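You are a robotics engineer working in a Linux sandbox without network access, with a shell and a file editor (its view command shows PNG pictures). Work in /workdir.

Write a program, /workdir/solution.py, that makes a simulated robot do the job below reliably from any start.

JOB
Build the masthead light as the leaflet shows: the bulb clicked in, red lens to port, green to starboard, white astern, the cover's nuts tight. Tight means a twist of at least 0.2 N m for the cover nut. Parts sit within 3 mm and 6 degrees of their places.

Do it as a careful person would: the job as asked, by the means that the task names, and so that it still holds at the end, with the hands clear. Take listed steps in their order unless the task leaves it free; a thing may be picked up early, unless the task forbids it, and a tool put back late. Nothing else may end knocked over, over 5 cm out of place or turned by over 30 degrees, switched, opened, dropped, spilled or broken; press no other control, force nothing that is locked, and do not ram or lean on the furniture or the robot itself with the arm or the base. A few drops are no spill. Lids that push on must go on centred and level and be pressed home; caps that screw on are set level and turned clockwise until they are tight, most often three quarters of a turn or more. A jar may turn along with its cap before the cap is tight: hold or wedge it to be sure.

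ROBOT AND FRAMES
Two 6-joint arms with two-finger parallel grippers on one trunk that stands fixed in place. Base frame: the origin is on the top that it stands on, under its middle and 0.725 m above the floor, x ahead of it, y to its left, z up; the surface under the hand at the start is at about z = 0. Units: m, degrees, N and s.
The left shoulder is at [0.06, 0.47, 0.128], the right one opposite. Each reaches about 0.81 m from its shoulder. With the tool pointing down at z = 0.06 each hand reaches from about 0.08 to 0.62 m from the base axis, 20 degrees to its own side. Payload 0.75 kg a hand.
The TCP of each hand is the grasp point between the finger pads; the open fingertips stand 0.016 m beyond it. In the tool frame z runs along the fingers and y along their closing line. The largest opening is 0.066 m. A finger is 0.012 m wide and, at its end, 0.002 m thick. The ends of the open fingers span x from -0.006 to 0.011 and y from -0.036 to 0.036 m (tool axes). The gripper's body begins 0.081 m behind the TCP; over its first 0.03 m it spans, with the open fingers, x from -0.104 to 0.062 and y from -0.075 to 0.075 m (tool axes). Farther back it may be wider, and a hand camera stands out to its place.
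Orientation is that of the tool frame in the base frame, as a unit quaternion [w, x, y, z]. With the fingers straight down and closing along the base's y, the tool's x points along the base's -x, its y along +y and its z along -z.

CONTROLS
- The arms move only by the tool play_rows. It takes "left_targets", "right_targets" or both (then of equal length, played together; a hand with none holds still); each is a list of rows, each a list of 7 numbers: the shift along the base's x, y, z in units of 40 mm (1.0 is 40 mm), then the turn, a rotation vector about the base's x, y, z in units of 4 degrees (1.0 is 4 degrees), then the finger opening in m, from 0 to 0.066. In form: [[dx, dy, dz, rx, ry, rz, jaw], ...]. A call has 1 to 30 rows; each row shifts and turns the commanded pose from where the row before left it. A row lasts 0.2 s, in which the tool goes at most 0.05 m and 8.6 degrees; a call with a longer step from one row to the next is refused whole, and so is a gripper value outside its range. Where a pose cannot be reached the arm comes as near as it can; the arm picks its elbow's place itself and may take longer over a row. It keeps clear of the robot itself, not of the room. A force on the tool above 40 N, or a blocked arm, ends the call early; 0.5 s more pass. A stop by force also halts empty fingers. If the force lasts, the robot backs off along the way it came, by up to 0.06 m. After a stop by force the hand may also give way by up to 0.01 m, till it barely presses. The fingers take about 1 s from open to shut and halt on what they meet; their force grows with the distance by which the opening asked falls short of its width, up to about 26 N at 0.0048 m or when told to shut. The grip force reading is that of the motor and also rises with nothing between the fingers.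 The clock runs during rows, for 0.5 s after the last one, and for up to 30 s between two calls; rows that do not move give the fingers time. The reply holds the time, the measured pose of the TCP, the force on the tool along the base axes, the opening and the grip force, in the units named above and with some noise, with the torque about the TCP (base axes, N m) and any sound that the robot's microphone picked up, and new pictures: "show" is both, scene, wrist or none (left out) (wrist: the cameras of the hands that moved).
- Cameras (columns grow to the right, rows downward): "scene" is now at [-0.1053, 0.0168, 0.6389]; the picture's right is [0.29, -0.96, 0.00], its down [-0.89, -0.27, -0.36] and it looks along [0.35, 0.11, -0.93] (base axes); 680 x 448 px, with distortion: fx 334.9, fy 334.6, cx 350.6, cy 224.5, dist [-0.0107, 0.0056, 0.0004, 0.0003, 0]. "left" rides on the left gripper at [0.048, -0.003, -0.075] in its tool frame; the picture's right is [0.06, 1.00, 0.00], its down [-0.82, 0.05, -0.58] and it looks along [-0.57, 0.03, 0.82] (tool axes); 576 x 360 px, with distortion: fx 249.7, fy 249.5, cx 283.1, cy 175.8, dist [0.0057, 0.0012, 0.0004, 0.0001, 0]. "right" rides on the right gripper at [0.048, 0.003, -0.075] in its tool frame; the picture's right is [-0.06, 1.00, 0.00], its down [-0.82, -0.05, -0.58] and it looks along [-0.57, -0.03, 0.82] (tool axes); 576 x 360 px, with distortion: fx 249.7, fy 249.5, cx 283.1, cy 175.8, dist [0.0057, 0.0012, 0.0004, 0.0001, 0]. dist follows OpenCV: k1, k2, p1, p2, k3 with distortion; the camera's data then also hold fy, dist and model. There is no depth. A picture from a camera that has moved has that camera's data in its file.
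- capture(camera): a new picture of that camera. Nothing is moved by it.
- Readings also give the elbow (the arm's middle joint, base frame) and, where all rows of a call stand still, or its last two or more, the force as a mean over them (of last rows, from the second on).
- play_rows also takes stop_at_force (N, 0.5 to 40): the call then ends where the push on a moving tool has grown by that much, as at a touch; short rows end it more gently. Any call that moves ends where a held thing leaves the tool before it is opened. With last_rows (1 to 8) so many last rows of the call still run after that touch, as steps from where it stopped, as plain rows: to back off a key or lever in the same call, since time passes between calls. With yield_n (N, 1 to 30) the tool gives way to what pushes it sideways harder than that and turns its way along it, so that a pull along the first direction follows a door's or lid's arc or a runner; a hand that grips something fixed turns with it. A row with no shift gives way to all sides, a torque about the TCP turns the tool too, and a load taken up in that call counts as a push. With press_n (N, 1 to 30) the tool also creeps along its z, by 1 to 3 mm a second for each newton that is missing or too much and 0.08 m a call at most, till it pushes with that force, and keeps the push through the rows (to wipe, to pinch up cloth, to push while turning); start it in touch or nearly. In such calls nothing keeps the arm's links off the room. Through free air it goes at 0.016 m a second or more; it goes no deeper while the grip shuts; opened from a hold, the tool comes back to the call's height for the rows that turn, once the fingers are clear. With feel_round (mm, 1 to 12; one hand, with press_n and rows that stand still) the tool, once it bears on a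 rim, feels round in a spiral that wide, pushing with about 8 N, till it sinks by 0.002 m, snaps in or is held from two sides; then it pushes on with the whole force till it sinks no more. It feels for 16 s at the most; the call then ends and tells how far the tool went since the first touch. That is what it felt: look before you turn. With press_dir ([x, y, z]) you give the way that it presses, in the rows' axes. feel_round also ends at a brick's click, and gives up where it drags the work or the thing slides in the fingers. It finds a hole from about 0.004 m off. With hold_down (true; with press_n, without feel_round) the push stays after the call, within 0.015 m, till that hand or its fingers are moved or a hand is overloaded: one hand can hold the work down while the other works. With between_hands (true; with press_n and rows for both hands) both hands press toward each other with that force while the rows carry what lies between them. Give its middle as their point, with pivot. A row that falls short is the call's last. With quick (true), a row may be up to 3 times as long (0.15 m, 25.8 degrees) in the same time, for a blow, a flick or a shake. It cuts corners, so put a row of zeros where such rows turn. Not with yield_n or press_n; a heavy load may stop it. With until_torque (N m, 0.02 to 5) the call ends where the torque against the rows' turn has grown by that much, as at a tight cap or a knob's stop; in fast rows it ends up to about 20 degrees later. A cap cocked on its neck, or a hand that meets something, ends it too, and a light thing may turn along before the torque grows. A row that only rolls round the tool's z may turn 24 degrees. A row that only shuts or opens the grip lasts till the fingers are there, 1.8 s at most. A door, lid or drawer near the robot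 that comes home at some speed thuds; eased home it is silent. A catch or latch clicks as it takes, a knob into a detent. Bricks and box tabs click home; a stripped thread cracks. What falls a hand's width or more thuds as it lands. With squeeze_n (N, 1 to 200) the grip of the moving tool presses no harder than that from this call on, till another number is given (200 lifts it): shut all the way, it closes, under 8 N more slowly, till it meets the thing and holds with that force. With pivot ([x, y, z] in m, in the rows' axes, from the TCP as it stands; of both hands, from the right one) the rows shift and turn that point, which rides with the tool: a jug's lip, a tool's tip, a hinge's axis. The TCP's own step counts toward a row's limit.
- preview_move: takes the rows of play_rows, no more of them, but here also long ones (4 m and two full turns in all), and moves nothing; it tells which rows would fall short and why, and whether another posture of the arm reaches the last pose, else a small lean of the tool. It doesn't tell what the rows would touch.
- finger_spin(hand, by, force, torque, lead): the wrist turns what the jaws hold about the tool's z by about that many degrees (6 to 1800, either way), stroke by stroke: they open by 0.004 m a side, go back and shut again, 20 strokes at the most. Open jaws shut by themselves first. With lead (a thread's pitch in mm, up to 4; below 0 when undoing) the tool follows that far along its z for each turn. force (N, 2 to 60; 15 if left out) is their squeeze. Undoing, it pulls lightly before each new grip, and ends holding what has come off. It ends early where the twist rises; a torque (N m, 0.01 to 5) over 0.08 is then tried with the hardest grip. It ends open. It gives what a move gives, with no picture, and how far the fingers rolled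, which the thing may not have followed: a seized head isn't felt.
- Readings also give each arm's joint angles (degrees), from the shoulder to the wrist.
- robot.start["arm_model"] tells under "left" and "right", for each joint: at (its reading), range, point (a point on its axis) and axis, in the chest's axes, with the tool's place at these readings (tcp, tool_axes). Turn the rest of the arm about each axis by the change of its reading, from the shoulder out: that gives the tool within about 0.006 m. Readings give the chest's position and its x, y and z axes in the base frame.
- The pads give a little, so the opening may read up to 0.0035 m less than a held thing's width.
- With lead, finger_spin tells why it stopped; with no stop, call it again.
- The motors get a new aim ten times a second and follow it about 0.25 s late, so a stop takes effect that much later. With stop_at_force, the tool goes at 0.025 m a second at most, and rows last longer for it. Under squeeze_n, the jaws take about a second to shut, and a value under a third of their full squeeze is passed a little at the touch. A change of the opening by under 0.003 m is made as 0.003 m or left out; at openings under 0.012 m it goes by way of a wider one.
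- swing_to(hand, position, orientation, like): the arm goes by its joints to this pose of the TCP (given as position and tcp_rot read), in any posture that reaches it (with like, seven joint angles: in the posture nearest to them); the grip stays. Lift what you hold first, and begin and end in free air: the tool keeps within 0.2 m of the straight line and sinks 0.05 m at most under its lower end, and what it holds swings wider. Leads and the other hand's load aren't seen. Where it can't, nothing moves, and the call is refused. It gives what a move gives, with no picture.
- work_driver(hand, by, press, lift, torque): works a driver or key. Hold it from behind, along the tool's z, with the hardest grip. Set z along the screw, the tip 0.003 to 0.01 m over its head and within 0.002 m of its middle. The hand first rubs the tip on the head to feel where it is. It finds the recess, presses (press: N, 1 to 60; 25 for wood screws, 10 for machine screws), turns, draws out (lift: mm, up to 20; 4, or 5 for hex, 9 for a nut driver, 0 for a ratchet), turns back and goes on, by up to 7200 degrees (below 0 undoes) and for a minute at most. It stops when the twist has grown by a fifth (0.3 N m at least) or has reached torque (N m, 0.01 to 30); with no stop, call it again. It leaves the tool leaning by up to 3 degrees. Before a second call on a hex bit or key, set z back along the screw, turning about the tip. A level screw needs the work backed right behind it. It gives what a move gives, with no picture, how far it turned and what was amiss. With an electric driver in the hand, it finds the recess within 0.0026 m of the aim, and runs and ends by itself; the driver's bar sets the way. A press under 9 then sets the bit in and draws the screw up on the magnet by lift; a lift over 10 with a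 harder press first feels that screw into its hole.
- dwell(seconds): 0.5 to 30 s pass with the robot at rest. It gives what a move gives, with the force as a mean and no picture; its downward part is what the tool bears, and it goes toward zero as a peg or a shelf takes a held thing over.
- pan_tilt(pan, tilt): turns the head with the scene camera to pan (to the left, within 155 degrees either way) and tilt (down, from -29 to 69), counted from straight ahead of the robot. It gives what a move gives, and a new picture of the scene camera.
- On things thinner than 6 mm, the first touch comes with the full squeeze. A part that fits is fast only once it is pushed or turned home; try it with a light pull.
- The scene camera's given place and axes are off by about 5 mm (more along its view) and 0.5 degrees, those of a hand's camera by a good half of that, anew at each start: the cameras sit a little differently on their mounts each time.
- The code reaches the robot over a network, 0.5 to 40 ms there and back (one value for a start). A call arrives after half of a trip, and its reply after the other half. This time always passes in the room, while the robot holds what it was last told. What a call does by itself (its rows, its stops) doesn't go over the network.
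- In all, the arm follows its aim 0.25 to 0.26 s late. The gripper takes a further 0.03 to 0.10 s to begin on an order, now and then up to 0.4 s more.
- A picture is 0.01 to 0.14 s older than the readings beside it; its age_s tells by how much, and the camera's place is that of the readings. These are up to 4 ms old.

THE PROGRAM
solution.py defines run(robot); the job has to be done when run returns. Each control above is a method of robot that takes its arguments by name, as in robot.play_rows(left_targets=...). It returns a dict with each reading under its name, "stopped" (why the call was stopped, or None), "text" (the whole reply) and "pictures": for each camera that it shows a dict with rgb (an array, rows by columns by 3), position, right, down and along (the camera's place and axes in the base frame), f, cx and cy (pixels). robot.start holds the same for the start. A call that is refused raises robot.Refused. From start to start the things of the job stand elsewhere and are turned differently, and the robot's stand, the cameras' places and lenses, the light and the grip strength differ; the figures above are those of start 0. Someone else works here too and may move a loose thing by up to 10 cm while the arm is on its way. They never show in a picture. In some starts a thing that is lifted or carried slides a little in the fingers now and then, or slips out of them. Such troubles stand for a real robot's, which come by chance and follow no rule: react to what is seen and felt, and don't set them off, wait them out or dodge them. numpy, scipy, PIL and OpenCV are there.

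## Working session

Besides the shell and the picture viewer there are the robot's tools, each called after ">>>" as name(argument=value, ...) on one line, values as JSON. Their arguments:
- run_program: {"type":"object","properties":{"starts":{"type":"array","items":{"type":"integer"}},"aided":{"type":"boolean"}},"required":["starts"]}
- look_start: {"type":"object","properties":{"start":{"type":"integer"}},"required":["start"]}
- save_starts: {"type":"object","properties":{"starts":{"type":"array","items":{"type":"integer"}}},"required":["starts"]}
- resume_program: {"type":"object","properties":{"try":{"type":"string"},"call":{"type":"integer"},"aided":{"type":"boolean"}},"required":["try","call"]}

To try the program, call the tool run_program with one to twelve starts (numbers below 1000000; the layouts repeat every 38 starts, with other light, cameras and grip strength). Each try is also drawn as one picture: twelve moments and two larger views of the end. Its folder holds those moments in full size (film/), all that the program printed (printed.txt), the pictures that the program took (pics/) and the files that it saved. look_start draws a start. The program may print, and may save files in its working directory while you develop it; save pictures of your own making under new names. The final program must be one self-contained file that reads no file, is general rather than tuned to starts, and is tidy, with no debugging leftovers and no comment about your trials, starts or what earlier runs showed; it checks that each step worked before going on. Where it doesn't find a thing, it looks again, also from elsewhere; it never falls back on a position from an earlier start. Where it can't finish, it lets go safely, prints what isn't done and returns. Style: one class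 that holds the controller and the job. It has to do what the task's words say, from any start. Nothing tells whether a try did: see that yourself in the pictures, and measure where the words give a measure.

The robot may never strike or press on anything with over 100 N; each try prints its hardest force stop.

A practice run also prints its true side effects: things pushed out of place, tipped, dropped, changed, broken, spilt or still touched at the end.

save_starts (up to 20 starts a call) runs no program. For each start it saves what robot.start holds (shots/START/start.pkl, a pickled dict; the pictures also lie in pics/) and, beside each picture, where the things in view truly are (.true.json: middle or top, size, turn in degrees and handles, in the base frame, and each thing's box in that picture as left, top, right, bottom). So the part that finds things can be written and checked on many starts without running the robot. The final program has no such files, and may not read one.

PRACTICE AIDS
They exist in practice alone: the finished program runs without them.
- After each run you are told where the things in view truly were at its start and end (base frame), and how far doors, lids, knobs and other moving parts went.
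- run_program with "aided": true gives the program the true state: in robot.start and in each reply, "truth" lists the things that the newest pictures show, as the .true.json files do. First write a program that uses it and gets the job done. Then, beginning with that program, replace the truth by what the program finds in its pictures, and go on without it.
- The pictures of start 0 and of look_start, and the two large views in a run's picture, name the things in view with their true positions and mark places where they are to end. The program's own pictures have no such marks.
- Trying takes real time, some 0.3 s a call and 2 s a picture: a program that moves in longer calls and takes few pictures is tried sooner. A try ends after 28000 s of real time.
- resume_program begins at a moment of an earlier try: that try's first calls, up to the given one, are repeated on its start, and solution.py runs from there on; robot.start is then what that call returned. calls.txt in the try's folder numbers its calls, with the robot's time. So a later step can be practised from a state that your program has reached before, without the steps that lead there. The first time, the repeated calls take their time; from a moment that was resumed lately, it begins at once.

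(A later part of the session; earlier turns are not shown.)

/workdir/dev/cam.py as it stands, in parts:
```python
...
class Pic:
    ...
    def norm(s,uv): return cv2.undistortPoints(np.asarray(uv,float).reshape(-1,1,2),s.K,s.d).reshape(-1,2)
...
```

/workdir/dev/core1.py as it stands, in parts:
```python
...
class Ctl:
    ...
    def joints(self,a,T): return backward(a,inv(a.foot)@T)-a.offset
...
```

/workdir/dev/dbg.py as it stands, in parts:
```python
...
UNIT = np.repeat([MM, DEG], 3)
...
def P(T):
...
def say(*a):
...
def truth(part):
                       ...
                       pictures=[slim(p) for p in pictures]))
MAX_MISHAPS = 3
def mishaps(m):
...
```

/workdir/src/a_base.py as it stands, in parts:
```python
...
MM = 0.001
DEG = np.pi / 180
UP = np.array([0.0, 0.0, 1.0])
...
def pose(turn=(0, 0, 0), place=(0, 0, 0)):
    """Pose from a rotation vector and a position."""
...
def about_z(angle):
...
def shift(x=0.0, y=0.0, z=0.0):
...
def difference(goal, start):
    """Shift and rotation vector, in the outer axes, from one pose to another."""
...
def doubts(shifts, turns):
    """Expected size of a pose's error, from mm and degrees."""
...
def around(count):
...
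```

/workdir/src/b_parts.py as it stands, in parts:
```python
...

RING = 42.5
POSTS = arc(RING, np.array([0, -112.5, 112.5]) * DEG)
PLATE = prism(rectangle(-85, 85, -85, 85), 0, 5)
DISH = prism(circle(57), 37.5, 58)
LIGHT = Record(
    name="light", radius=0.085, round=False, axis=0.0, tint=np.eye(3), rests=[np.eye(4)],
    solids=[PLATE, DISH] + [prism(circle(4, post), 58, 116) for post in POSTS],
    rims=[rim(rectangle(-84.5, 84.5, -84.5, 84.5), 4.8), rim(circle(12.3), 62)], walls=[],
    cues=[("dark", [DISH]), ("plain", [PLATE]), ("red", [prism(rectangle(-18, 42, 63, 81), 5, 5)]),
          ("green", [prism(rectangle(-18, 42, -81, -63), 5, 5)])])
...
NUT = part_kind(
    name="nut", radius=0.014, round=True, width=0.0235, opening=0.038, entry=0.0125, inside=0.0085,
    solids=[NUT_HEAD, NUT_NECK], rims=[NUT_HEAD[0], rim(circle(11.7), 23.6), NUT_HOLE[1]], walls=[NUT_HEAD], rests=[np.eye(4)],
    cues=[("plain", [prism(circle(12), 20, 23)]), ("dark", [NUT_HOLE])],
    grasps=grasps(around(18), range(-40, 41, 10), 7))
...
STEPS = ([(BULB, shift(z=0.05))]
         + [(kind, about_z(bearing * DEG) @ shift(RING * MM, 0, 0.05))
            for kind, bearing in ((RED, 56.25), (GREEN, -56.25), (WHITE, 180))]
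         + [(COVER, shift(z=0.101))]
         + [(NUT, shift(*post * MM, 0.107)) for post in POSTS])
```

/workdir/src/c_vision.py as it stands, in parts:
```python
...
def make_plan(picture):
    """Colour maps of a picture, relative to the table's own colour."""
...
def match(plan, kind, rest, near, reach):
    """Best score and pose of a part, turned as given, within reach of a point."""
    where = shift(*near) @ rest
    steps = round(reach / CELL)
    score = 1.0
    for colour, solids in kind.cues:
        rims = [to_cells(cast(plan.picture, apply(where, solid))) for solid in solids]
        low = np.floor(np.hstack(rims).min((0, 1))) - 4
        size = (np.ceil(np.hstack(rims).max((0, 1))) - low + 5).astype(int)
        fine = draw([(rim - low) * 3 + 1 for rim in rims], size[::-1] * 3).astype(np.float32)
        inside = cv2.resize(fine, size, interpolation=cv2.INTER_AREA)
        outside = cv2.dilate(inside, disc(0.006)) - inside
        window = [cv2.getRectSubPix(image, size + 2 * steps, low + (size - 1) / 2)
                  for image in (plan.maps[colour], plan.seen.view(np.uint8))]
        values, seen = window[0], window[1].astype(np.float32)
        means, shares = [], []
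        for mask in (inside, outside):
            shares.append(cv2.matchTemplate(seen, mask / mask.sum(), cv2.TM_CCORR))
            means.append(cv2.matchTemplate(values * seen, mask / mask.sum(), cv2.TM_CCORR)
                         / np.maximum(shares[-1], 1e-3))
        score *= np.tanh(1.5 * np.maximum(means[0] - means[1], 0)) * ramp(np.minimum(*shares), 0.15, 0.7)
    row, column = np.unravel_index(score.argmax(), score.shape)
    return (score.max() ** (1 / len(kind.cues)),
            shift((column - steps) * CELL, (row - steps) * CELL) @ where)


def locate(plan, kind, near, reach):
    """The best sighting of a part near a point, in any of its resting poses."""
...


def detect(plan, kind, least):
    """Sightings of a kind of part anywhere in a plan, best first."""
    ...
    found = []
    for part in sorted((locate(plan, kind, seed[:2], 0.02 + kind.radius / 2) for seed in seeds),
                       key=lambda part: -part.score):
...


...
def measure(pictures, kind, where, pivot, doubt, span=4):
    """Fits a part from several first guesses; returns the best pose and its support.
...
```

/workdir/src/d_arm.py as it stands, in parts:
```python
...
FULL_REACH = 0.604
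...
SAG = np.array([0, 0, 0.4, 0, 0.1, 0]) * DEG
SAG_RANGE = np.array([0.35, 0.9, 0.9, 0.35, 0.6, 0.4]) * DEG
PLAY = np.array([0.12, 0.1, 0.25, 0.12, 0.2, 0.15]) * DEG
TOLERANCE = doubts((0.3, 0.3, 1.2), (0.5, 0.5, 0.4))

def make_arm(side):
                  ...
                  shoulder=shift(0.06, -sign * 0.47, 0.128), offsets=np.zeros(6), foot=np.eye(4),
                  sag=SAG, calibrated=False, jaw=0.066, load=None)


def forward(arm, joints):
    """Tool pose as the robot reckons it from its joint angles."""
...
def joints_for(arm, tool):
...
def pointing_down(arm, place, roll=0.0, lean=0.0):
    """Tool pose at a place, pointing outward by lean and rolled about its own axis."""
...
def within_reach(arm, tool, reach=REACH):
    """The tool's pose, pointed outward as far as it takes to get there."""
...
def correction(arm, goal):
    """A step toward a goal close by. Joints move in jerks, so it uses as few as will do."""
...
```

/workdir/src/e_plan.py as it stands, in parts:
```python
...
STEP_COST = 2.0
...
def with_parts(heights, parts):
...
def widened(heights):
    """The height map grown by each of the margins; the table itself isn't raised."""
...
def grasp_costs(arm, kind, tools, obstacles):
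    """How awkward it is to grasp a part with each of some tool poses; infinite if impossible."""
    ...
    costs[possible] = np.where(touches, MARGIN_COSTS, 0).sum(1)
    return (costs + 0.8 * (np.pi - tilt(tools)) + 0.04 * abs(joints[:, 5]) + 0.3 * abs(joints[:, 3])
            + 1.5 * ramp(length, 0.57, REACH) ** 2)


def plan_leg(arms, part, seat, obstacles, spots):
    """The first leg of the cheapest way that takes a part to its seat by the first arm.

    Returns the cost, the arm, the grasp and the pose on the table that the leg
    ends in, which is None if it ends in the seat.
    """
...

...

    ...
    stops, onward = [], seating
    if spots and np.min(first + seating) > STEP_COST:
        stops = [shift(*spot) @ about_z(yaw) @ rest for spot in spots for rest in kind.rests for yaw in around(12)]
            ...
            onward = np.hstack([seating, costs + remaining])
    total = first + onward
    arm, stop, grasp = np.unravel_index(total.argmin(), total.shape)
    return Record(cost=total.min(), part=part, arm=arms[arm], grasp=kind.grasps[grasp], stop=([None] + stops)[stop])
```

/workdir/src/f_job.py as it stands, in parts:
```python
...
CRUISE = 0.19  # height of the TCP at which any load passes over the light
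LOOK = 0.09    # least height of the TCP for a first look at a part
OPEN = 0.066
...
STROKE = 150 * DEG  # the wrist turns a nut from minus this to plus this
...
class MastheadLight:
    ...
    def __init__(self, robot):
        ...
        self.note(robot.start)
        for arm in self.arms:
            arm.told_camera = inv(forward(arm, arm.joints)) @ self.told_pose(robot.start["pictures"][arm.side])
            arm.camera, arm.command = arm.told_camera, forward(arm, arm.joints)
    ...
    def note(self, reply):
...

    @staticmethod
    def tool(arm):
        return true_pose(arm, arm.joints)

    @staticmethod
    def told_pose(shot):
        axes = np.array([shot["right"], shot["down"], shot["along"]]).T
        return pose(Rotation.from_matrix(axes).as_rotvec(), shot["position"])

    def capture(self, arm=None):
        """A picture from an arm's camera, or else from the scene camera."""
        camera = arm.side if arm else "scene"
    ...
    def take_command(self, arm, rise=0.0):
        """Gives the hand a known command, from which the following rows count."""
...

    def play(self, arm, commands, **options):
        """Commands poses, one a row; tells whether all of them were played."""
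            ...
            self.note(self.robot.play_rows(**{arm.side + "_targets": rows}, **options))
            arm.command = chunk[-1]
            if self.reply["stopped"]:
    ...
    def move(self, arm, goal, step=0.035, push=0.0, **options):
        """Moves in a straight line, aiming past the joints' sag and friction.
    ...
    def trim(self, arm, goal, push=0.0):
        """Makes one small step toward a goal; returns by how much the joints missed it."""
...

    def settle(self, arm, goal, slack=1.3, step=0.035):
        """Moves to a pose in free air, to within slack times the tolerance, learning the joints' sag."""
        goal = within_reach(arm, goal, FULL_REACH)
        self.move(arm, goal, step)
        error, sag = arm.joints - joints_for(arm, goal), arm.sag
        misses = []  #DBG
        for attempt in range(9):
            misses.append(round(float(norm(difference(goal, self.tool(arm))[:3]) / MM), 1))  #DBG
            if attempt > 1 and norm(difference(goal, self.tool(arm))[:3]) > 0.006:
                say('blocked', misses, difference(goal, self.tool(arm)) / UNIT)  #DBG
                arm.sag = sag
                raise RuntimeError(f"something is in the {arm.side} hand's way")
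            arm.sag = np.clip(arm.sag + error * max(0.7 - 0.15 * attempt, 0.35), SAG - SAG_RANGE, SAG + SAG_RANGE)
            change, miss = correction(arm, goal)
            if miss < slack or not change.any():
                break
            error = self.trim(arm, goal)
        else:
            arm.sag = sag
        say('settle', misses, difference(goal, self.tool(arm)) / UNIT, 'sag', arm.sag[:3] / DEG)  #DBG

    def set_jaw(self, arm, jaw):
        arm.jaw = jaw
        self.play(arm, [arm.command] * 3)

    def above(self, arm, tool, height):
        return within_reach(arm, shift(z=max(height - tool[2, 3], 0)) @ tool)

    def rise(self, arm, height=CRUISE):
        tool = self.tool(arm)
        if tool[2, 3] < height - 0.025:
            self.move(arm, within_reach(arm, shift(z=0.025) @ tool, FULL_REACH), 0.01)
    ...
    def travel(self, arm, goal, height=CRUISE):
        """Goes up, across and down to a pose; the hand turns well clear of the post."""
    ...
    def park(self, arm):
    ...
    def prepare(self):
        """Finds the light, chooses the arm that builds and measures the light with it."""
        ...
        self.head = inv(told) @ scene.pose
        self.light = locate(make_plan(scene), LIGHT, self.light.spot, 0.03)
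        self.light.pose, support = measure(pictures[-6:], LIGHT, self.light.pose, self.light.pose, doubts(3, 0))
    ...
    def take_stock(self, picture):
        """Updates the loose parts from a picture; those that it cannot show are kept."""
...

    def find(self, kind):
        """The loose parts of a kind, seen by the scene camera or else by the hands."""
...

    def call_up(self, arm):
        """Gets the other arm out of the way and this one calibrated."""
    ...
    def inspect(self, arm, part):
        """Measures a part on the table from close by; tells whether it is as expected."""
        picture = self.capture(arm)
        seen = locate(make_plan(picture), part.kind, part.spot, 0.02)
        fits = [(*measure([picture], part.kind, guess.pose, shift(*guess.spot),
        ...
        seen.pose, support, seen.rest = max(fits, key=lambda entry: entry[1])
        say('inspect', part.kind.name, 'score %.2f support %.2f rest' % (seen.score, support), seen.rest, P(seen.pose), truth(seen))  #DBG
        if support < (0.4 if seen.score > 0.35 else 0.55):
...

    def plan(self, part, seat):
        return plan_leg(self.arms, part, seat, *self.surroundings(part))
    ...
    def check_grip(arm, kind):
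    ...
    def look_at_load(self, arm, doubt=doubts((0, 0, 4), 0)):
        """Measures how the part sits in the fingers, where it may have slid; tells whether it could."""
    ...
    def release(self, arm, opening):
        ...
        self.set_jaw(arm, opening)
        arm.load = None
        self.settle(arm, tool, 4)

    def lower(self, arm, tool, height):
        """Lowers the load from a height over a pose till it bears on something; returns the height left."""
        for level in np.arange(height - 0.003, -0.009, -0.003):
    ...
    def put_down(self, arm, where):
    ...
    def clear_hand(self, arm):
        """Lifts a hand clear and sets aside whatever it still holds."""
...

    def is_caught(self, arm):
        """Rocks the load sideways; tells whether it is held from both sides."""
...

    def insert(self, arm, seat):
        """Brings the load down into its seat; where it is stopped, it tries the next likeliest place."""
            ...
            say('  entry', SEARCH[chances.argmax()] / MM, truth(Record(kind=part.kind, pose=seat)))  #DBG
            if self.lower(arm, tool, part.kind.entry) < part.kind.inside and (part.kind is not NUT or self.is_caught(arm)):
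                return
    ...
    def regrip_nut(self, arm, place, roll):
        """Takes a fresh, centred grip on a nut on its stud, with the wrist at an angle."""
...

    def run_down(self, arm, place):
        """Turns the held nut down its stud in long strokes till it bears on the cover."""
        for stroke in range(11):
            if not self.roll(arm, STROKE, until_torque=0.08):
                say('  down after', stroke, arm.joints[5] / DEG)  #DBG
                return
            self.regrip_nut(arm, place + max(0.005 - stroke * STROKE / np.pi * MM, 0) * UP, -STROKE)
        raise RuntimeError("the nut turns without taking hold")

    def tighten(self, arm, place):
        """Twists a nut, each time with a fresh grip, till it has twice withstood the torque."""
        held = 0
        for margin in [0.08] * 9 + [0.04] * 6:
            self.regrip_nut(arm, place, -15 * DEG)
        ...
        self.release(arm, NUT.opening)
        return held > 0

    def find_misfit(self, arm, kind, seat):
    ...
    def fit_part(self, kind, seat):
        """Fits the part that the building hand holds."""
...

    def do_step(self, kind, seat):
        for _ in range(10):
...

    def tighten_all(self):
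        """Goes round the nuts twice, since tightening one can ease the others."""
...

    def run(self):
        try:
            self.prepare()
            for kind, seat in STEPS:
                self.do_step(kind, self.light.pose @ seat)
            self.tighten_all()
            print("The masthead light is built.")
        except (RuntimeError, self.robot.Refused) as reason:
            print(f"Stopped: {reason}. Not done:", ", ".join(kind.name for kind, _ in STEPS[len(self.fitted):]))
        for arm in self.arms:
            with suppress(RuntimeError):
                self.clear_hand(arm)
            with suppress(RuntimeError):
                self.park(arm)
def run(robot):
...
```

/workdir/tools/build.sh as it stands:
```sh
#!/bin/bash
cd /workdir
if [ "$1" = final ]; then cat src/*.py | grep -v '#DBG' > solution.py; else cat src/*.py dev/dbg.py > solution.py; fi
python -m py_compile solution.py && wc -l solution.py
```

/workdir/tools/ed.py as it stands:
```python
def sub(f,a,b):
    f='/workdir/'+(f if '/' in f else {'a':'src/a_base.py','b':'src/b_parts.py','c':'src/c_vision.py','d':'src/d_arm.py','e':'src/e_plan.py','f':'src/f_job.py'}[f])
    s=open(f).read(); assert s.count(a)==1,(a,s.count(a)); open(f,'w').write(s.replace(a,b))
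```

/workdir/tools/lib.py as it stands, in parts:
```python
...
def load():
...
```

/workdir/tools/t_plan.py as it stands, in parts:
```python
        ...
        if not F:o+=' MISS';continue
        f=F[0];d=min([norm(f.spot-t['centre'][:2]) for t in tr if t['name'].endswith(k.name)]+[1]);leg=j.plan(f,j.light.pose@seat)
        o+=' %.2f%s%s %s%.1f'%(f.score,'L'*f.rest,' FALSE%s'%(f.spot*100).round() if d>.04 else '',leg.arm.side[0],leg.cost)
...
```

```bash
cd /workdir; python - <<'E'
import sys,re;sys.path.insert(0,'tools')
from ed import sub
def between(f,a,b,new):
    s=open(f).read();i=s.index(a);j=s.index(b,i);open(f,'w').write(s[:i]+new+s[j:])
F='src/f_job.py'
between(F,'    def settle(self','    def set_jaw','''    def settle(self, arm, goal, slack=1.3, step=0.035):
        """Moves to a pose in free air, to within slack times the tolerance, learning the joints' sag."""
        goal = within_reach(arm, goal, FULL_REACH)
        self.move(arm, goal, step)
        error, sag = arm.joints - joints_for(arm, goal), arm.sag
        misses = []  #DBG
        for attempt in range(9):
            place = self.tool(arm)[:3, 3]
            misses.append(round(float(norm(place - goal[:3, 3]) / MM), 1))  #DBG
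            arm.sag = np.clip(arm.sag + error * max(0.7 - 0.15 * attempt, 0.25), SAG - SAG_RANGE, SAG + SAG_RANGE)
            change, miss = correction(arm, goal)
            if miss < slack or not change.any():
                break
            error = self.trim(arm, goal)
            if norm(place - goal[:3, 3]) > (0.006 if attempt else 0.012) and norm(place - self.tool(arm)[:3, 3]) < MM:
                say('blocked', misses, difference(goal, self.tool(arm)) / UNIT)  #DBG
                arm.sag = sag
                arm.barred.append(goal)
                raise RuntimeError(f"something is in the {arm.side} hand's way")
        else:
            arm.sag = sag
        say('settle', misses, difference(goal, self.tool(arm)) / UNIT, 'sag', arm.sag[:3] / DEG)  #DBG

    def can_reach(self, arm, tool):
        """Asks the robot whether it would let the hand go to a pose."""
        poses = [forward(arm, joints) for joints in np.linspace(arm.joints, joints_for(arm, tool), 10)[1:]]
        reply = self.robot.preview_move(**self.rows(arm, poses))
        if reply.get(arm.side + " hand would fall short"): say(reply['text'][:300])  #DBG
        return "row 9" not in reply["text"]

''')
between(F,'    def play(self','            arm.command = chunk[-1]','''    @staticmethod
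    def rows(arm, commands):
        return {arm.side + "_targets": [[*(difference(after, before) / ROW_UNITS).tolist(), arm.jaw]
                                        for before, after in zip([arm.command] + commands, commands)]}

    def play(self, arm, commands, **options):
        """Commands poses, one a row; tells whether all of them were played."""
        for first in range(0, len(commands), 30):
            chunk = commands[first:first + 30]
            self.note(self.robot.play_rows(**self.rows(arm, chunk), **options))
''')
sub('d','''TOLERANCE =''','''ROW_UNITS = doubts(40, 4)
TOLERANCE =''')
sub('d','''jaw=0.066, load=None)''','''jaw=0.066, load=None, barred=[])''')
sub('e','''    return (costs + 0.8''','''    for barred in arm.barred:
        costs += 4 * ((norm(tools[:, :2, 3] - barred[:2, 3], axis=1) < 0.01)
                      & (norm(tools[:, :3, :3] - barred[:3, :3], axis=(1, 2)) < 0.2))
    return (costs + 0.8''')
sub('e','''def plan_leg(arms, part, seat, obstacles, spots):
    """The first leg of the cheapest way that takes a part to its seat by the first arm.
''','''def plan_leg(arms, part, seat, direct, obstacles, spots):
    """The first leg of the cheapest way that takes a part to its seat by the first arm.
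''')
sub('e','''    ends in, which is None if it ends in the seat.''','''    ends in, which is None if it ends in the seat; only a direct way may do so.''')
sub('e','''    if spots and np.min(first + seating) > STEP_COST:''','''    if spots and (not direct or np.min(first + seating) > STEP_COST):''')
sub('e','''    total = first + onward
''','''    total = first + onward
    total[:, 0] += 0 if direct else np.inf
''')
sub('c','''np.maximum(means[0] - means[1], 0))''','''np.maximum(means[0] - means[1], 0.03))''')
between('src/c_vision.py','def locate(','def detect(','''def sightings(plan, kind, near, reach):
    """The best sighting of a part near a point in each of its resting poses, best first."""
    found = []
    for index, rest in enumerate(kind.rests):
        symmetric = kind.round and abs(rest[2, 2]) > 0.99
        spot, span, yaws = near, reach, around(1 if symmetric else 18)
        for spread in (10, 6, 2):
            tries = [(*match(plan, kind, about_z(yaw) @ rest, spot, span), yaw) for yaw in yaws]
            score, where, yaw = max(tries, key=lambda entry: entry[0])
            spot, span = (where @ inv(rest))[:2, 3], 0.01
            yaws = [yaw] if symmetric else yaw + np.arange(-2, 3) * spread * DEG
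            if score < 0.25:
                break
        found.append(Record(kind=kind, rest=index, pose=where, spot=spot, score=score - 0.03 * bool(index)))
    return sorted(found, key=lambda part: -part.score)


''')
sub('c','''(locate(plan, kind, seed[:2], 0.02 + kind.radius / 2) for''','''(sightings(plan, kind, seed[:2], 0.02 + kind.radius / 2)[0] for''')
sub('f','''locate(make_plan(scene), LIGHT, self.light.spot, 0.03)''','''sightings(make_plan(scene), LIGHT, self.light.spot, 0.03)[0]''')
between(F,'    def find(self','    def call_up','''    def count(self, kind):
        return sum(part.kind is kind and part.score > 0.56 for part in self.loose)

    def look_for(self, kinds):
        """Looks for parts with the scene camera and, while one is missing, with the hands."""
        for arm in self.arms:
            self.park(arm)
        self.take_stock(self.capture())
        spots = [*self.light.spot + ((0.11, 0.03), (0, -0.11), (-0.11, 0), (0, 0.12)),
                 (0.24, 0.46), (0.46, 0.42), (0.12, 0.22), (0.45, -0.16), (0.28, -0.3), (0.12, -0.18)]
        for spot, roll in product(spots, (-80, 80)):
            if all(self.count(kind) >= sum(other is kind for other in kinds) for kind in kinds):
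                break
            self.take_stock(self.capture(self.hover(spot, 0.23, roll * DEG)))

    def hover(self, spot, height, roll=0.0):
        """Points the nearer hand at a spot, as steeply as it can, for a look; returns its arm."""
        arm = min(self.arms, key=lambda arm: norm(spot - arm.shoulder[:2, 3]))
        self.call_up(arm)
        for lean in np.arange(0, 60, 2) * DEG:
            tool = pointing_down(arm, (*spot, 0), roll, lean) @ shift(z=-height / np.cos(lean))
            if np.allclose(tool, within_reach(arm, tool)):
                break
        arm.jaw = OPEN
        self.travel(arm, tool)
        return arm

''')
between(F,'        seen = locate(make_plan(picture)',"        say('inspect'",'''        guesses = [guess for guess in sightings(make_plan(picture), part.kind, part.spot, 0.025) if guess.score > 0.25]
        fits = [(*measure([picture], part.kind, guess.pose, shift(*guess.spot),
                          doubts((3, 3, 0), (0, 0, 5 if guess.rest else 0))), guess)
                for guess in guesses + [Record(**{**vars(part), "score": 0.3})]]
        where, support, seen = max(fits, key=lambda entry: entry[1] + 0.2 * entry[2].score)
        seen.pose, seen.spot = where, (where @ inv(part.kind.rests[seen.rest]))[:2, 3]
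''')
between(F,'    def plan(self','    @staticmethod\n    def check_grip','''    def plan(self, part, seat, direct):
        surroundings = self.surroundings(part)
        for _ in range(40):
            leg = plan_leg(self.arms, part, seat, direct, *surroundings)
            if np.isinf(leg.cost) or self.can_reach(leg.arm, part.pose @ leg.grasp):
                break
            leg.arm.barred.append(part.pose @ leg.grasp)
        return leg

    def pick(self, parts, seat, direct=True):
        """Takes up the handiest of some parts for the next leg of its way; returns that leg."""
        leg = min((self.plan(part, seat, direct) for part in parts), key=lambda leg: leg.cost - 12 * leg.part.score)
        part = leg.part
        if leg.cost > 3 * STEP_COST:
            self.inspect(self.hover(part.spot, CRUISE), part)
            leg = self.plan(part, seat, direct)
        for _ in range(4):
            say('leg', part.kind.name, leg.arm.side, 'cost %.2f' % leg.cost, 'grasp', P(part.pose @ leg.grasp), 'stop', P(leg.stop))  #DBG
            if np.isinf(leg.cost):
                self.phantoms.append(part)
                break
            arm = leg.arm
            self.call_up(arm)
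            arm.jaw = part.kind.opening
            self.travel(arm, self.above(arm, part.pose @ leg.grasp, LOOK))
            if self.inspect(arm, part):
                self.settle(arm, shift(z=0.027) @ part.pose @ leg.grasp, 3)
                if self.inspect(arm, part):
                    self.grip(arm, part, leg.grasp)
                    return leg
            leg = self.plan(part, seat, direct)
        raise RuntimeError(f"the {part.kind.name} cannot be gripped where it is")

    def grip(self, arm, part, grasp):
        self.settle(arm, shift(z=0.012) @ part.pose @ grasp, 4, 0.005)
        self.settle(arm, part.pose @ grasp, 2, 0.004)
        self.set_jaw(arm, 0.0)
        part.held, part.grasp = inv(self.tool(arm)) @ part.pose, grasp
        say('grip', arm.width, difference(part.held, inv(grasp)) / UNIT)  #DBG
        arm.load = part
        self.loose = [other for other in self.loose if other is not part]
        self.check_grip(arm, part.kind)
        self.look_at_load(arm, doubts((1.2, 0.8, 0), 0) if part.kind.round else doubts((1.5, 0.8, 1.5), 0.7))

''')
sub('f','''        arm.load = None
        self.settle(arm, tool, 4)
''','''        arm.load = None
        self.take_command(arm)
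        with suppress(RuntimeError):
            self.settle(arm, tool, 4)
''')
between(F,'    def is_caught(','    def insert(','''    def takes_thread(self, arm):
        """Gives the held nut its first stroke; tells, by a light pull, whether it has taken hold."""
        turned = self.roll(arm, STROKE, until_torque=0.12)
        height = self.tool(arm)[2, 3]
        if turned:
            self.move(arm, within_reach(arm, shift(z=0.008) @ self.tool(arm), FULL_REACH), 0.004, push=-2)
            say('  pull', (self.tool(arm)[2, 3] - height) / MM, (self.tool(arm) @ arm.load.held)[2, 3], self.reply[arm.side + '_ft_force'])  #DBG
            if self.tool(arm)[2, 3] < height + 0.0025 and (self.tool(arm) @ arm.load.held)[2, 3] < STUD_TOP:
                return True
        self.roll(arm, -STROKE)
        return False

''')
sub('b','''RING = 42.5
''','''RING = 42.5
STUD_TOP = 0.116
''')
sub('f','self.is_caught(arm)','self.takes_thread(arm)')
between(F,'    def run_down(','    def tighten(','''    def run_down(self, arm, place):
        """Turns a started nut down its stud in long strokes till it bears on the cover."""
        for stroke in range(10):
            self.regrip_nut(arm, place + max(0.005 - stroke * STROKE / np.pi * MM, 0) * UP, -STROKE)
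            if not self.roll(arm, STROKE, until_torque=0.08) and stroke > 3:
                say('  down after', stroke, arm.joints[5] / DEG)  #DBG
                return
        raise RuntimeError("the nut turns without taking hold")

''')
between(F,'    def do_step(','    def tighten_all(','''    def hemmed_in(self):
        """The loose parts that will be hard to grip once the light is built."""
        built = [Record(kind=kind, pose=self.light.pose @ seat) for kind, seat in STEPS]
        now, then = (widened(with_parts(self.fixtures, [self.light] + parts)) for parts in (self.fitted, built))

        def cost(part, obstacles):
            return min(grasp_costs(arm, part.kind, part.pose @ part.kind.grasps, obstacles).min() for arm in self.arms)

        return [part for part in self.loose if part.score > 0.56 and cost(part, then) > cost(part, now) + 2.5]

    def try_step(self, kind, seat):
        """Makes one trip with one part; tells whether that has done the step."""
        self.look_for([kind] if self.fitted else [kind for kind, _ in STEPS])
        for part in self.hemmed_in():
            if part.kind is not kind:
                leg = self.pick([part], next(self.light.pose @ seat for kind, seat in STEPS if kind is part.kind), False)
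                break
        else:
            parts = [part for part in self.loose if part.kind is kind]
            if not parts:
                self.phantoms.clear()
                raise RuntimeError(f"no {kind.name} is in sight")
            leg = self.pick(parts, seat)
        if leg.stop is None:
            self.fit_part(kind, seat)
            self.fitted.append(Record(kind=kind, pose=seat))
        else:
            self.put_down(leg.arm, leg.stop)
        return leg.stop is None

    def persist(self, what, attempt, *arguments):
        """Repeats an attempt, with free hands each time, till it succeeds."""
        for _ in range(14):
            try:
                for arm in self.arms:
                    self.clear_hand(arm)
                if attempt(*arguments):
                    return
            except RuntimeError as mishap:
                print(f"Trying to {what}: {mishap}.")
                mishaps(mishap)  #DBG
        raise RuntimeError(f"could not {what}")

''')
between(F,'    def tighten_all(','        for arm in self.arms:\n            with suppress','''    def run(self):
        to_do = [(f"fit the {kind.name}", self.try_step, kind, seat) for kind, seat in STEPS]
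        # Twice round the nuts, since tightening one can ease the others.
        to_do += 2 * [("tighten a nut", self.tighten, seat) for kind, seat in STEPS if kind is NUT]
        try:
            self.prepare()
            while to_do:
                self.persist(*to_do[0])
                to_do.pop(0)
            print("The masthead light is built.")
        except (RuntimeError, self.robot.Refused) as reason:
            print(f"Stopped: {reason}. Not done:", ", ".join(task[0] for task in to_do))
''')
sub('f','''        self.look_for([kind] if''','''        seat = self.light.pose @ seat
        self.look_for([kind] if''')
sub('f','''    def tighten(self, arm, place):
        """Twists a nut, each time with a fresh grip, till it has twice withstood the torque."""
        held = 0
''','''    def tighten(self, seat):
        """Twists a nut, each time with a fresh grip, till it has twice withstood the torque."""
        arm, place, held = self.arms[0], (self.light.pose @ seat)[:3, 3], 0
        arm.jaw = NUT.opening
        self.travel(arm, pointing_down(arm, place + 0.05 * UP))
        self.settle(arm, pointing_down(arm, place + 0.045 * UP), 3)
''')
sub('f','''        return held > 0
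''','''        self.capture(arm); say('tight', held, truth(Record(kind=NUT, pose=shift(*place))))  #DBG
        return held > 0
''')
sub('dev/dbg.py','MAX_MISHAPS = 3','MAX_MISHAPS = 4')
sub('tools/t_plan.py','leg=j.plan(f,j.light.pose@seat)','''j.can_reach=lambda *a:True;leg=j.plan(f,j.light.pose@seat,True)
        for h in j.hemmed_in():
            if h.kind is not k:l=j.plan(h,j.light.pose@STEPS[-1][1],False);o+=' HEM(%s %s%.1f)'%(h.kind.name,l.arm.side[0],l.cost)''')
E
tools/build.sh; python tools/t_plan.py 17 36 & python tools/t_plan.py 28 34; wait
```

```text
1424 solution.py
28 8.5s |b 0.77 l0.1 |r 0.87 l0.0 |g 0.82 l0.1 |w 0.75 l0.0 |c 0.92 r2.2 |n 0.86 l0.2 |n 0.77 r2.0 |n MISS 1.5s
34 7.7s |b 0.59L l8.1/30 |r 0.86 l2.2 |g 0.79 l0.1 |w 0.71 l0.1 |c 0.90 l0.1 |n 0.87 r2.9 |n 0.85 r2.0 |n 0.82 r2.0 2.1s
17 8.3s |b HEM(nut l3.9) 0.62 l0.0 |r HEM(nut l3.9) 0.85 l0.1 |g HEM(nut l3.9) 0.82 l0.1 |w HEM(nut l3.9) 0.74 l0.1 |c HEM(nut l3.8) 0.89 r2.1 |n 0.78 l0.0 |n 0.77 r2.2 |n 0.66 linf/40 3.3s
36 9.3s |b 0.77L l6.2 |r 0.83 l0.3 |g 0.77 l0.1 |w 0.74 l0.1 |c 0.87 r2.1 |n 0.87 r2.0 |n 0.77 r3.1 |n 0.65 r3.7/40 2.2s
```

>>> run_program(starts=[7,17,28,34,36,37,1,10], aided=true)

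```text
start 7: the program ran to its end; ended at 689 s after 492 calls; force stops 0; side effects: ml nut1 is still touched; picture: runs/027_start7/film.png
truly, at the start (base frame, m): red lens middle [0.204, 0.512, 0.025], turned -22.0 degrees; green lens middle [0.348, 0.296, 0.025], turned 152.0 degrees; white lens middle [0.203, 0.084, 0.025], turned -162.0 degrees; light cover middle [0.291, -0.074, 0.01], turned 3.0 degrees; led bulb middle [0.165, 0.305, 0.022], turned 118.0 degrees; cover nut middle [0.351, 0.194, 0.012], turned -176.0 degrees; cover nut middle [0.518, -0.139, 0.012], turned -16.0 degrees; cover nut middle [0.193, 0.01, 0.012], turned 85.0 degrees; liner cup middle [0.248, -0.42, 0.033], turned -90.0 degrees; bulb block middle [0.378, 0.42, 0.007], turned -90.0 degrees; catch pot middle [0.328, -0.58, 0.043], turned -90.0 degrees; leaflet middle [0.595, -0.62, 0.133], turned -90.0 degrees; leaflet middle [0.589, 0.142, 0.133], turned -89.0 degrees; rim seal middle [0.248, -0.78, 0.007], turned -90.0 degrees
truly, at the end (base frame, m): white lens middle [0.296, 0.1, 0.075], turned -180.0 degrees; light cover middle [0.328, 0.1, 0.11], turned -90.0 degrees; cover nut middle [0.351, 0.194, 0.012], turned -176.0 degrees; cover nut middle [0.373, 0.1, 0.147], turned 135.0 degrees; cover nut middle [0.37, 0.1, 0.124], turned -95.0 degrees; leaflet middle [0.589, 0.142, 0.133], turned -89.0 degrees; liner cup middle [0.248, -0.42, 0.033], turned -90.0 degrees; catch pot middle [0.328, -0.58, 0.043], turned -90.0 degrees; bulb block middle [0.378, 0.42, 0.007], turned -90.0 degrees; leaflet middle [0.595, -0.62, 0.133], turned -90.0 degrees; rim seal middle [0.248, -0.78, 0.007], turned -90.0 degrees; pot lid middle [0.413, -0.78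, 0.017], turned -90.0 degrees
Trying to fit the cover: stopped in row 4 (left hand): the held thing left the tool; the commanded pose is now the measured one.
Trying to fit the nut: something is in the left hand's way.
Trying to fit the nut: stopped in row 4 (left hand): the held thing left the tool; the commanded pose is now the measured one.
Trying to fit the nut: something is in the left hand's way.
KeyError('enough')

start 17: the program ran to its end; ended at 1378 s after 1015 calls; force stops 0; side effects: none; picture: runs/027_start17/film.png
truly, at the start (base frame, m): red lens middle [0.262, 0.285, 0.025], turned 165.0 degrees; green lens middle [0.466, 0.42, 0.025], turned -84.0 degrees; white lens middle [0.247, 0.168, 0.025], turned -120.0 degrees; light cover middle [0.329, -0.226, 0.01], turned -140.0 degrees; led bulb middle [0.189, -0.005, 0.022], turned 85.0 degrees; cover nut middle [0.429, 0.035, 0.012], turned 41.0 degrees; cover nut middle [0.231, -0.067, 0.012], turned 15.0 degrees; cover nut middle [0.362, -0.081, 0.012], turned 125.0 degrees; leaflet middle [0.569, 0.036, 0.133], turned -92.0 degrees; bulb block middle [0.378, 0.37, 0.007], turned -90.0 degrees
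truly, at the end (base frame, m): red lens middle [0.348, 0.079, 0.075], turned 56.0 degrees; white lens middle [0.296, 0.049, 0.075], turned -179.0 degrees; light cover middle [0.327, 0.05, 0.11], turned -90.0 degrees; cover nut middle [0.312, 0.011, 0.118], turned -30.0 degrees; cover nut middle [0.37, 0.05, 0.118], turned -40.0 degrees; cover nut middle [0.312, 0.089, 0.118], turned 75.0 degrees; liner cup middle [0.248, -0.47, 0.033], turned -90.0 degrees; bulb block middle [0.378, 0.37, 0.007], turned -90.0 degrees; catch pot middle [0.328, -0.63, 0.043], turned -90.0 degrees; leaflet middle [0.595, -0.67, 0.133], turned -90.0 degrees
The masthead light is built.

start 28: the program ran to its end; ended at 1340 s after 949 calls; force stops 0; side effects: none; picture: runs/027_start28/film.png
truly, at the start (base frame, m): red lens middle [0.233, 0.345, 0.025], turned 49.0 degrees; green lens middle [0.435, 0.251, 0.025], turned 0.0 degrees; white lens middle [0.235, 0.243, 0.025], turned -152.0 degrees; light cover middle [0.288, -0.131, 0.01], turned 170.0 degrees; led bulb middle [0.439, 0.081, 0.022], turned -137.0 degrees; cover nut middle [0.389, -0.119, 0.012], turned -68.0 degrees; cover nut middle [0.196, 0.083, 0.012], turned -102.0 degrees; cover nut middle [0.236, -0.028, 0.012], turned -160.0 degrees; bulb block middle [0.378, 0.37, 0.007], turned -90.0 degrees; liner cup middle [0.248, -0.47, 0.033], turned -90.0 degrees; catch pot middle [0.328, -0.63, 0.043], turned -90.0 degrees; leaflet middle [0.601, 0.138, 0.133], turned -90.0 degrees; leaflet middle [0.595, -0.67, 0.133], turned -90.0 degrees
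truly, at the end (base frame, m): red lens middle [0.347, 0.08, 0.075], turned 57.0 degrees; white lens middle [0.296, 0.05, 0.075], turned -179.0 degrees; light cover middle [0.328, 0.05, 0.11], turned -90.0 degrees; cover nut middle [0.312, 0.011, 0.118], turned 71.0 degrees; cover nut middle [0.37, 0.05, 0.118], turned -4.0 degrees; cover nut middle [0.312, 0.089, 0.118], turned 15.0 degrees; liner cup middle [0.248, -0.47, 0.033], turned -90.0 degrees; bulb block middle [0.378, 0.37, 0.007], turned -90.0 degrees; catch pot middle [0.328, -0.63, 0.043], turned -90.0 degrees; leaflet middle [0.595, -0.67, 0.133], turned -90.0 degrees; rim seal middle [0.248, -0.83, 0.007], turned -90.0 degrees
The masthead light is built.

start 34: the program ran to its end; ended at 1121 s after 793 calls; force stops 0; side effects: none; picture: runs/027_start34/film.png
truly, at the start (base frame, m): red lens middle [0.228, 0.258, 0.025], turned -153.0 degrees; green lens middle [0.416, 0.276, 0.025], turned 85.0 degrees; white lens middle [0.182, -0.013, 0.025], turned -110.0 degrees; light cover middle [0.135, 0.118, 0.01], turned 6.0 degrees; led bulb middle [0.452, 0.075, 0.022], turned -35.0 degrees; cover nut middle [0.324, -0.173, 0.012], turned 125.0 degrees; cover nut middle [0.432, -0.033, 0.012], turned 115.0 degrees; cover nut middle [0.414, -0.137, 0.012], turned 151.0 degrees; bulb block middle [0.378, 0.37, 0.007], turned -90.0 degrees; leaflet middle [0.593, 0.102, 0.133], turned -90.0 degrees
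truly, at the end (base frame, m): white lens middle [0.296, 0.05, 0.075], turned -179.0 degrees; light cover middle [0.327, 0.049, 0.11], turned -90.0 degrees; cover nut middle [0.371, 0.05, 0.118], turned 94.0 degrees; cover nut middle [0.433, -0.004, 0.012], turned 27.0 degrees; cover nut middle [0.312, 0.011, 0.118], turned 107.0 degrees; leaflet middle [0.593, 0.102, 0.133], turned -90.0 degrees; bulb block middle [0.378, 0.37, 0.007], turned -90.0 degrees
Trying to fit the nut: stopped in row 6 (right hand): the held thing left the tool; the commanded pose is now the measured one.
Trying to fit the nut: the nut is not in the fingers.
Trying to fit the nut: the nut is not in the fingers.
Trying to fit the nut: stopped in row 6 (right hand): the held thing left the tool; the commanded pose is now the measured one.
KeyError('enough')

start 36: the program ran to its end; ended at 1558 s after 1117 calls; force stops 0; side effects: none; picture: runs/027_start36/film.png
truly, at the start (base frame, m): red lens middle [0.21, 0.027, 0.025], turned -104.0 degrees; green lens middle [0.219, 0.096, 0.025], turned 129.0 degrees; white lens middle [0.362, 0.262, 0.025], turned -48.0 degrees; light cover middle [0.425, -0.191, 0.01], turned 38.0 degrees; led bulb middle [0.396, 0.176, 0.01], turned 0.0 degrees; cover nut middle [0.447, -0.053, 0.012], turned 114.0 degrees; cover nut middle [0.505, 0.006, 0.012], turned 37.0 degrees; cover nut middle [0.141, -0.131, 0.012], turned -102.0 degrees; bulb block middle [0.428, 0.37, 0.007], turned -90.0 degrees; leaflet middle [0.64, 0.123, 0.133], turned -92.0 degrees
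truly, at the end (base frame, m): white lens middle [0.346, 0.048, 0.075], turned -180.0 degrees; light cover middle [0.379, 0.05, 0.11], turned -90.0 degrees; cover nut middle [0.362, 0.011, 0.118], turned 2.0 degrees; cover nut middle [0.362, 0.089, 0.118], turned -76.0 degrees; cover nut middle [0.421, 0.05, 0.118], turned -174.0 degrees; liner cup middle [0.298, -0.47, 0.033], turned -90.0 degrees; catch pot middle [0.378, -0.63, 0.043], turned -90.0 degrees; bulb block middle [0.428, 0.37, 0.007], turned -90.0 degrees; leaflet middle [0.645, -0.67, 0.133], turned -90.0 degrees; rim seal middle [0.298, -0.83, 0.007], turned -90.0 degrees
Trying to fit the nut: the nut has slid in the fingers.
The masthead light is built.

start 37: the program ran to its end; ended at 1146 s after 848 calls; force stops 0; side effects: ml nut0 is still touched; ml nut1 is still touched; picture: runs/027_start37/film.png
truly, at the start (base frame, m): red lens middle [0.189, 0.399, 0.025], turned 96.0 degrees; green lens middle [0.362, 0.293, 0.025], turned 158.0 degrees; white lens middle [0.497, 0.085, 0.025], turned 31.0 degrees; light cover middle [0.152, 0.077, 0.01], turned 34.0 degrees; led bulb middle [0.334, 0.196, 0.022], turned 38.0 degrees; cover nut middle [0.417, 0.268, 0.012], turned -20.0 degrees; cover nut middle [0.429, 0.005, 0.012], turned -165.0 degrees; cover nut middle [0.319, -0.091, 0.012], turned -10.0 degrees; liner cup middle [0.298, -0.42, 0.033], turned -90.0 degrees; bulb block middle [0.428, 0.42, 0.007], turned -90.0 degrees; catch pot middle [0.378, -0.58, 0.043], turned -90.0 degrees; leaflet middle [0.645, -0.62, 0.133], turned -90.0 degrees; rim seal middle [0.298, -0.78, 0.007], turned -90.0 degrees
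truly, at the end (base frame, m): white lens middle [0.346, 0.099, 0.075], turned -180.0 degrees; light cover middle [0.379, 0.099, 0.11], turned -90.0 degrees; cover nut middle [0.362, 0.06, 0.124], turned 117.0 degrees; cover nut middle [0.362, 0.06, 0.147], turned 22.0 degrees; cover nut middle [0.421, 0.1, 0.118], turned -48.0 degrees; liner cup middle [0.298, -0.42, 0.033], turned -90.0 degrees; catch pot middle [0.378, -0.58, 0.043], turned -90.0 degrees; leaflet middle [0.651, 0.159, 0.133], turned -91.0 degrees; bulb block middle [0.428, 0.42, 0.007], turned -90.0 degrees; rim seal middle [0.298, -0.78, 0.007], turned -90.0 degrees; leaflet middle [0.645, -0.62, 0.133], turned -90.0 degrees; pot lid middle [0.463, -0.78, 0.017], turned -90.0 degrees
Trying to fit the nut: the nut is not where it was seen.
Trying to fit the nut: stopped in row 2 (left hand): the held thing left the tool; the commanded pose is now the measured one.
Trying to fit the nut: something is in the left hand's way.
Trying to fit the nut: something is in the left hand's way.
KeyError('enough')

start 1: the program ran to its end; ended at 1212 s after 879 calls; force stops 0; side effects: none; picture: runs/027_start1/film.png
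truly, at the start (base frame, m): red lens middle [0.238, 0.504, 0.025], turned 73.0 degrees; green lens middle [0.477, 0.24, 0.025], turned 87.0 degrees; white lens middle [0.349, 0.253, 0.025], turned -180.0 degrees; light cover middle [0.45, -0.134, 0.01], turned 20.0 degrees; led bulb middle [0.452, 0.286, 0.022], turned 39.0 degrees; cover nut middle [0.219, 0.124, 0.012], turned -40.0 degrees; cover nut middle [0.179, -0.078, 0.012], turned 145.0 degrees; cover nut middle [0.192, 0.075, 0.012], turned -88.0 degrees; liner cup middle [0.298, -0.42, 0.033], turned -90.0 degrees; bulb block middle [0.428, 0.42, 0.007], turned -90.0 degrees; catch pot middle [0.378, -0.58, 0.043], turned -90.0 degrees; leaflet middle [0.645, -0.62, 0.133], turned -90.0 degrees; rim seal middle [0.298, -0.78, 0.007], turned -90.0 degrees
truly, at the end (base frame, m): white lens middle [0.346, 0.099, 0.075], turned -180.0 degrees; light cover middle [0.378, 0.1, 0.11], turned -89.0 degrees; cover nut middle [0.362, 0.139, 0.118], turned -135.0 degrees; cover nut middle [0.421, 0.1, 0.118], turned 73.0 degrees; cover nut middle [0.362, 0.061, 0.118], turned 110.0 degrees; liner cup middle [0.298, -0.42, 0.033], turned -90.0 degrees; catch pot middle [0.378, -0.58, 0.043], turned -90.0 degrees; bulb block middle [0.428, 0.42, 0.007], turned -90.0 degrees; rim seal middle [0.298, -0.78, 0.007], turned -90.0 degrees; leaflet middle [0.645, -0.62, 0.133], turned -90.0 degrees; pot lid middle [0.463, -0.78, 0.017], turned -90.0 degrees
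Trying to fit the nut: the nut is not where it was seen.
The masthead light is built.

start 10: the program ran to its end; ended at 1357 s after 972 calls; force stops 0; side effects: none; picture: runs/027_start10/film.png
truly, at the start (base frame, m): red lens middle [0.146, 0.04, 0.025], turned -172.0 degrees; green lens middle [0.284, 0.352, 0.025], turned -115.0 degrees; white lens middle [0.311, 0.229, 0.025], turned -110.0 degrees; light cover middle [0.129, -0.169, 0.01], turned 4.0 degrees; led bulb middle [0.411, 0.187, 0.022], turned -154.0 degrees; cover nut middle [0.332, -0.145, 0.012], turned -105.0 degrees; cover nut middle [0.357, -0.082, 0.012], turned 99.0 degrees; cover nut middle [0.417, -0.218, 0.012], turned -137.0 degrees; bulb block middle [0.378, 0.37, 0.007], turned -90.0 degrees; leaflet middle [0.573, 0.126, 0.133], turned -90.0 degrees
truly, at the end (base frame, m): white lens middle [0.296, 0.049, 0.075], turned -180.0 degrees; light cover middle [0.328, 0.051, 0.11], turned -90.0 degrees; cover nut middle [0.37, 0.05, 0.118], turned -149.0 degrees; cover nut middle [0.312, 0.011, 0.118], turned 44.0 degrees; cover nut middle [0.312, 0.089, 0.118], turned -158.0 degrees; liner cup middle [0.248, -0.47, 0.033], turned -90.0 degrees; bulb block middle [0.378, 0.37, 0.007], turned -90.0 degrees; catch pot middle [0.328, -0.63, 0.043], turned -90.0 degrees; leaflet middle [0.595, -0.67, 0.133], turned -90.0 degrees; rim seal middle [0.248, -0.83, 0.007], turned -90.0 degrees
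The masthead light is built.
```

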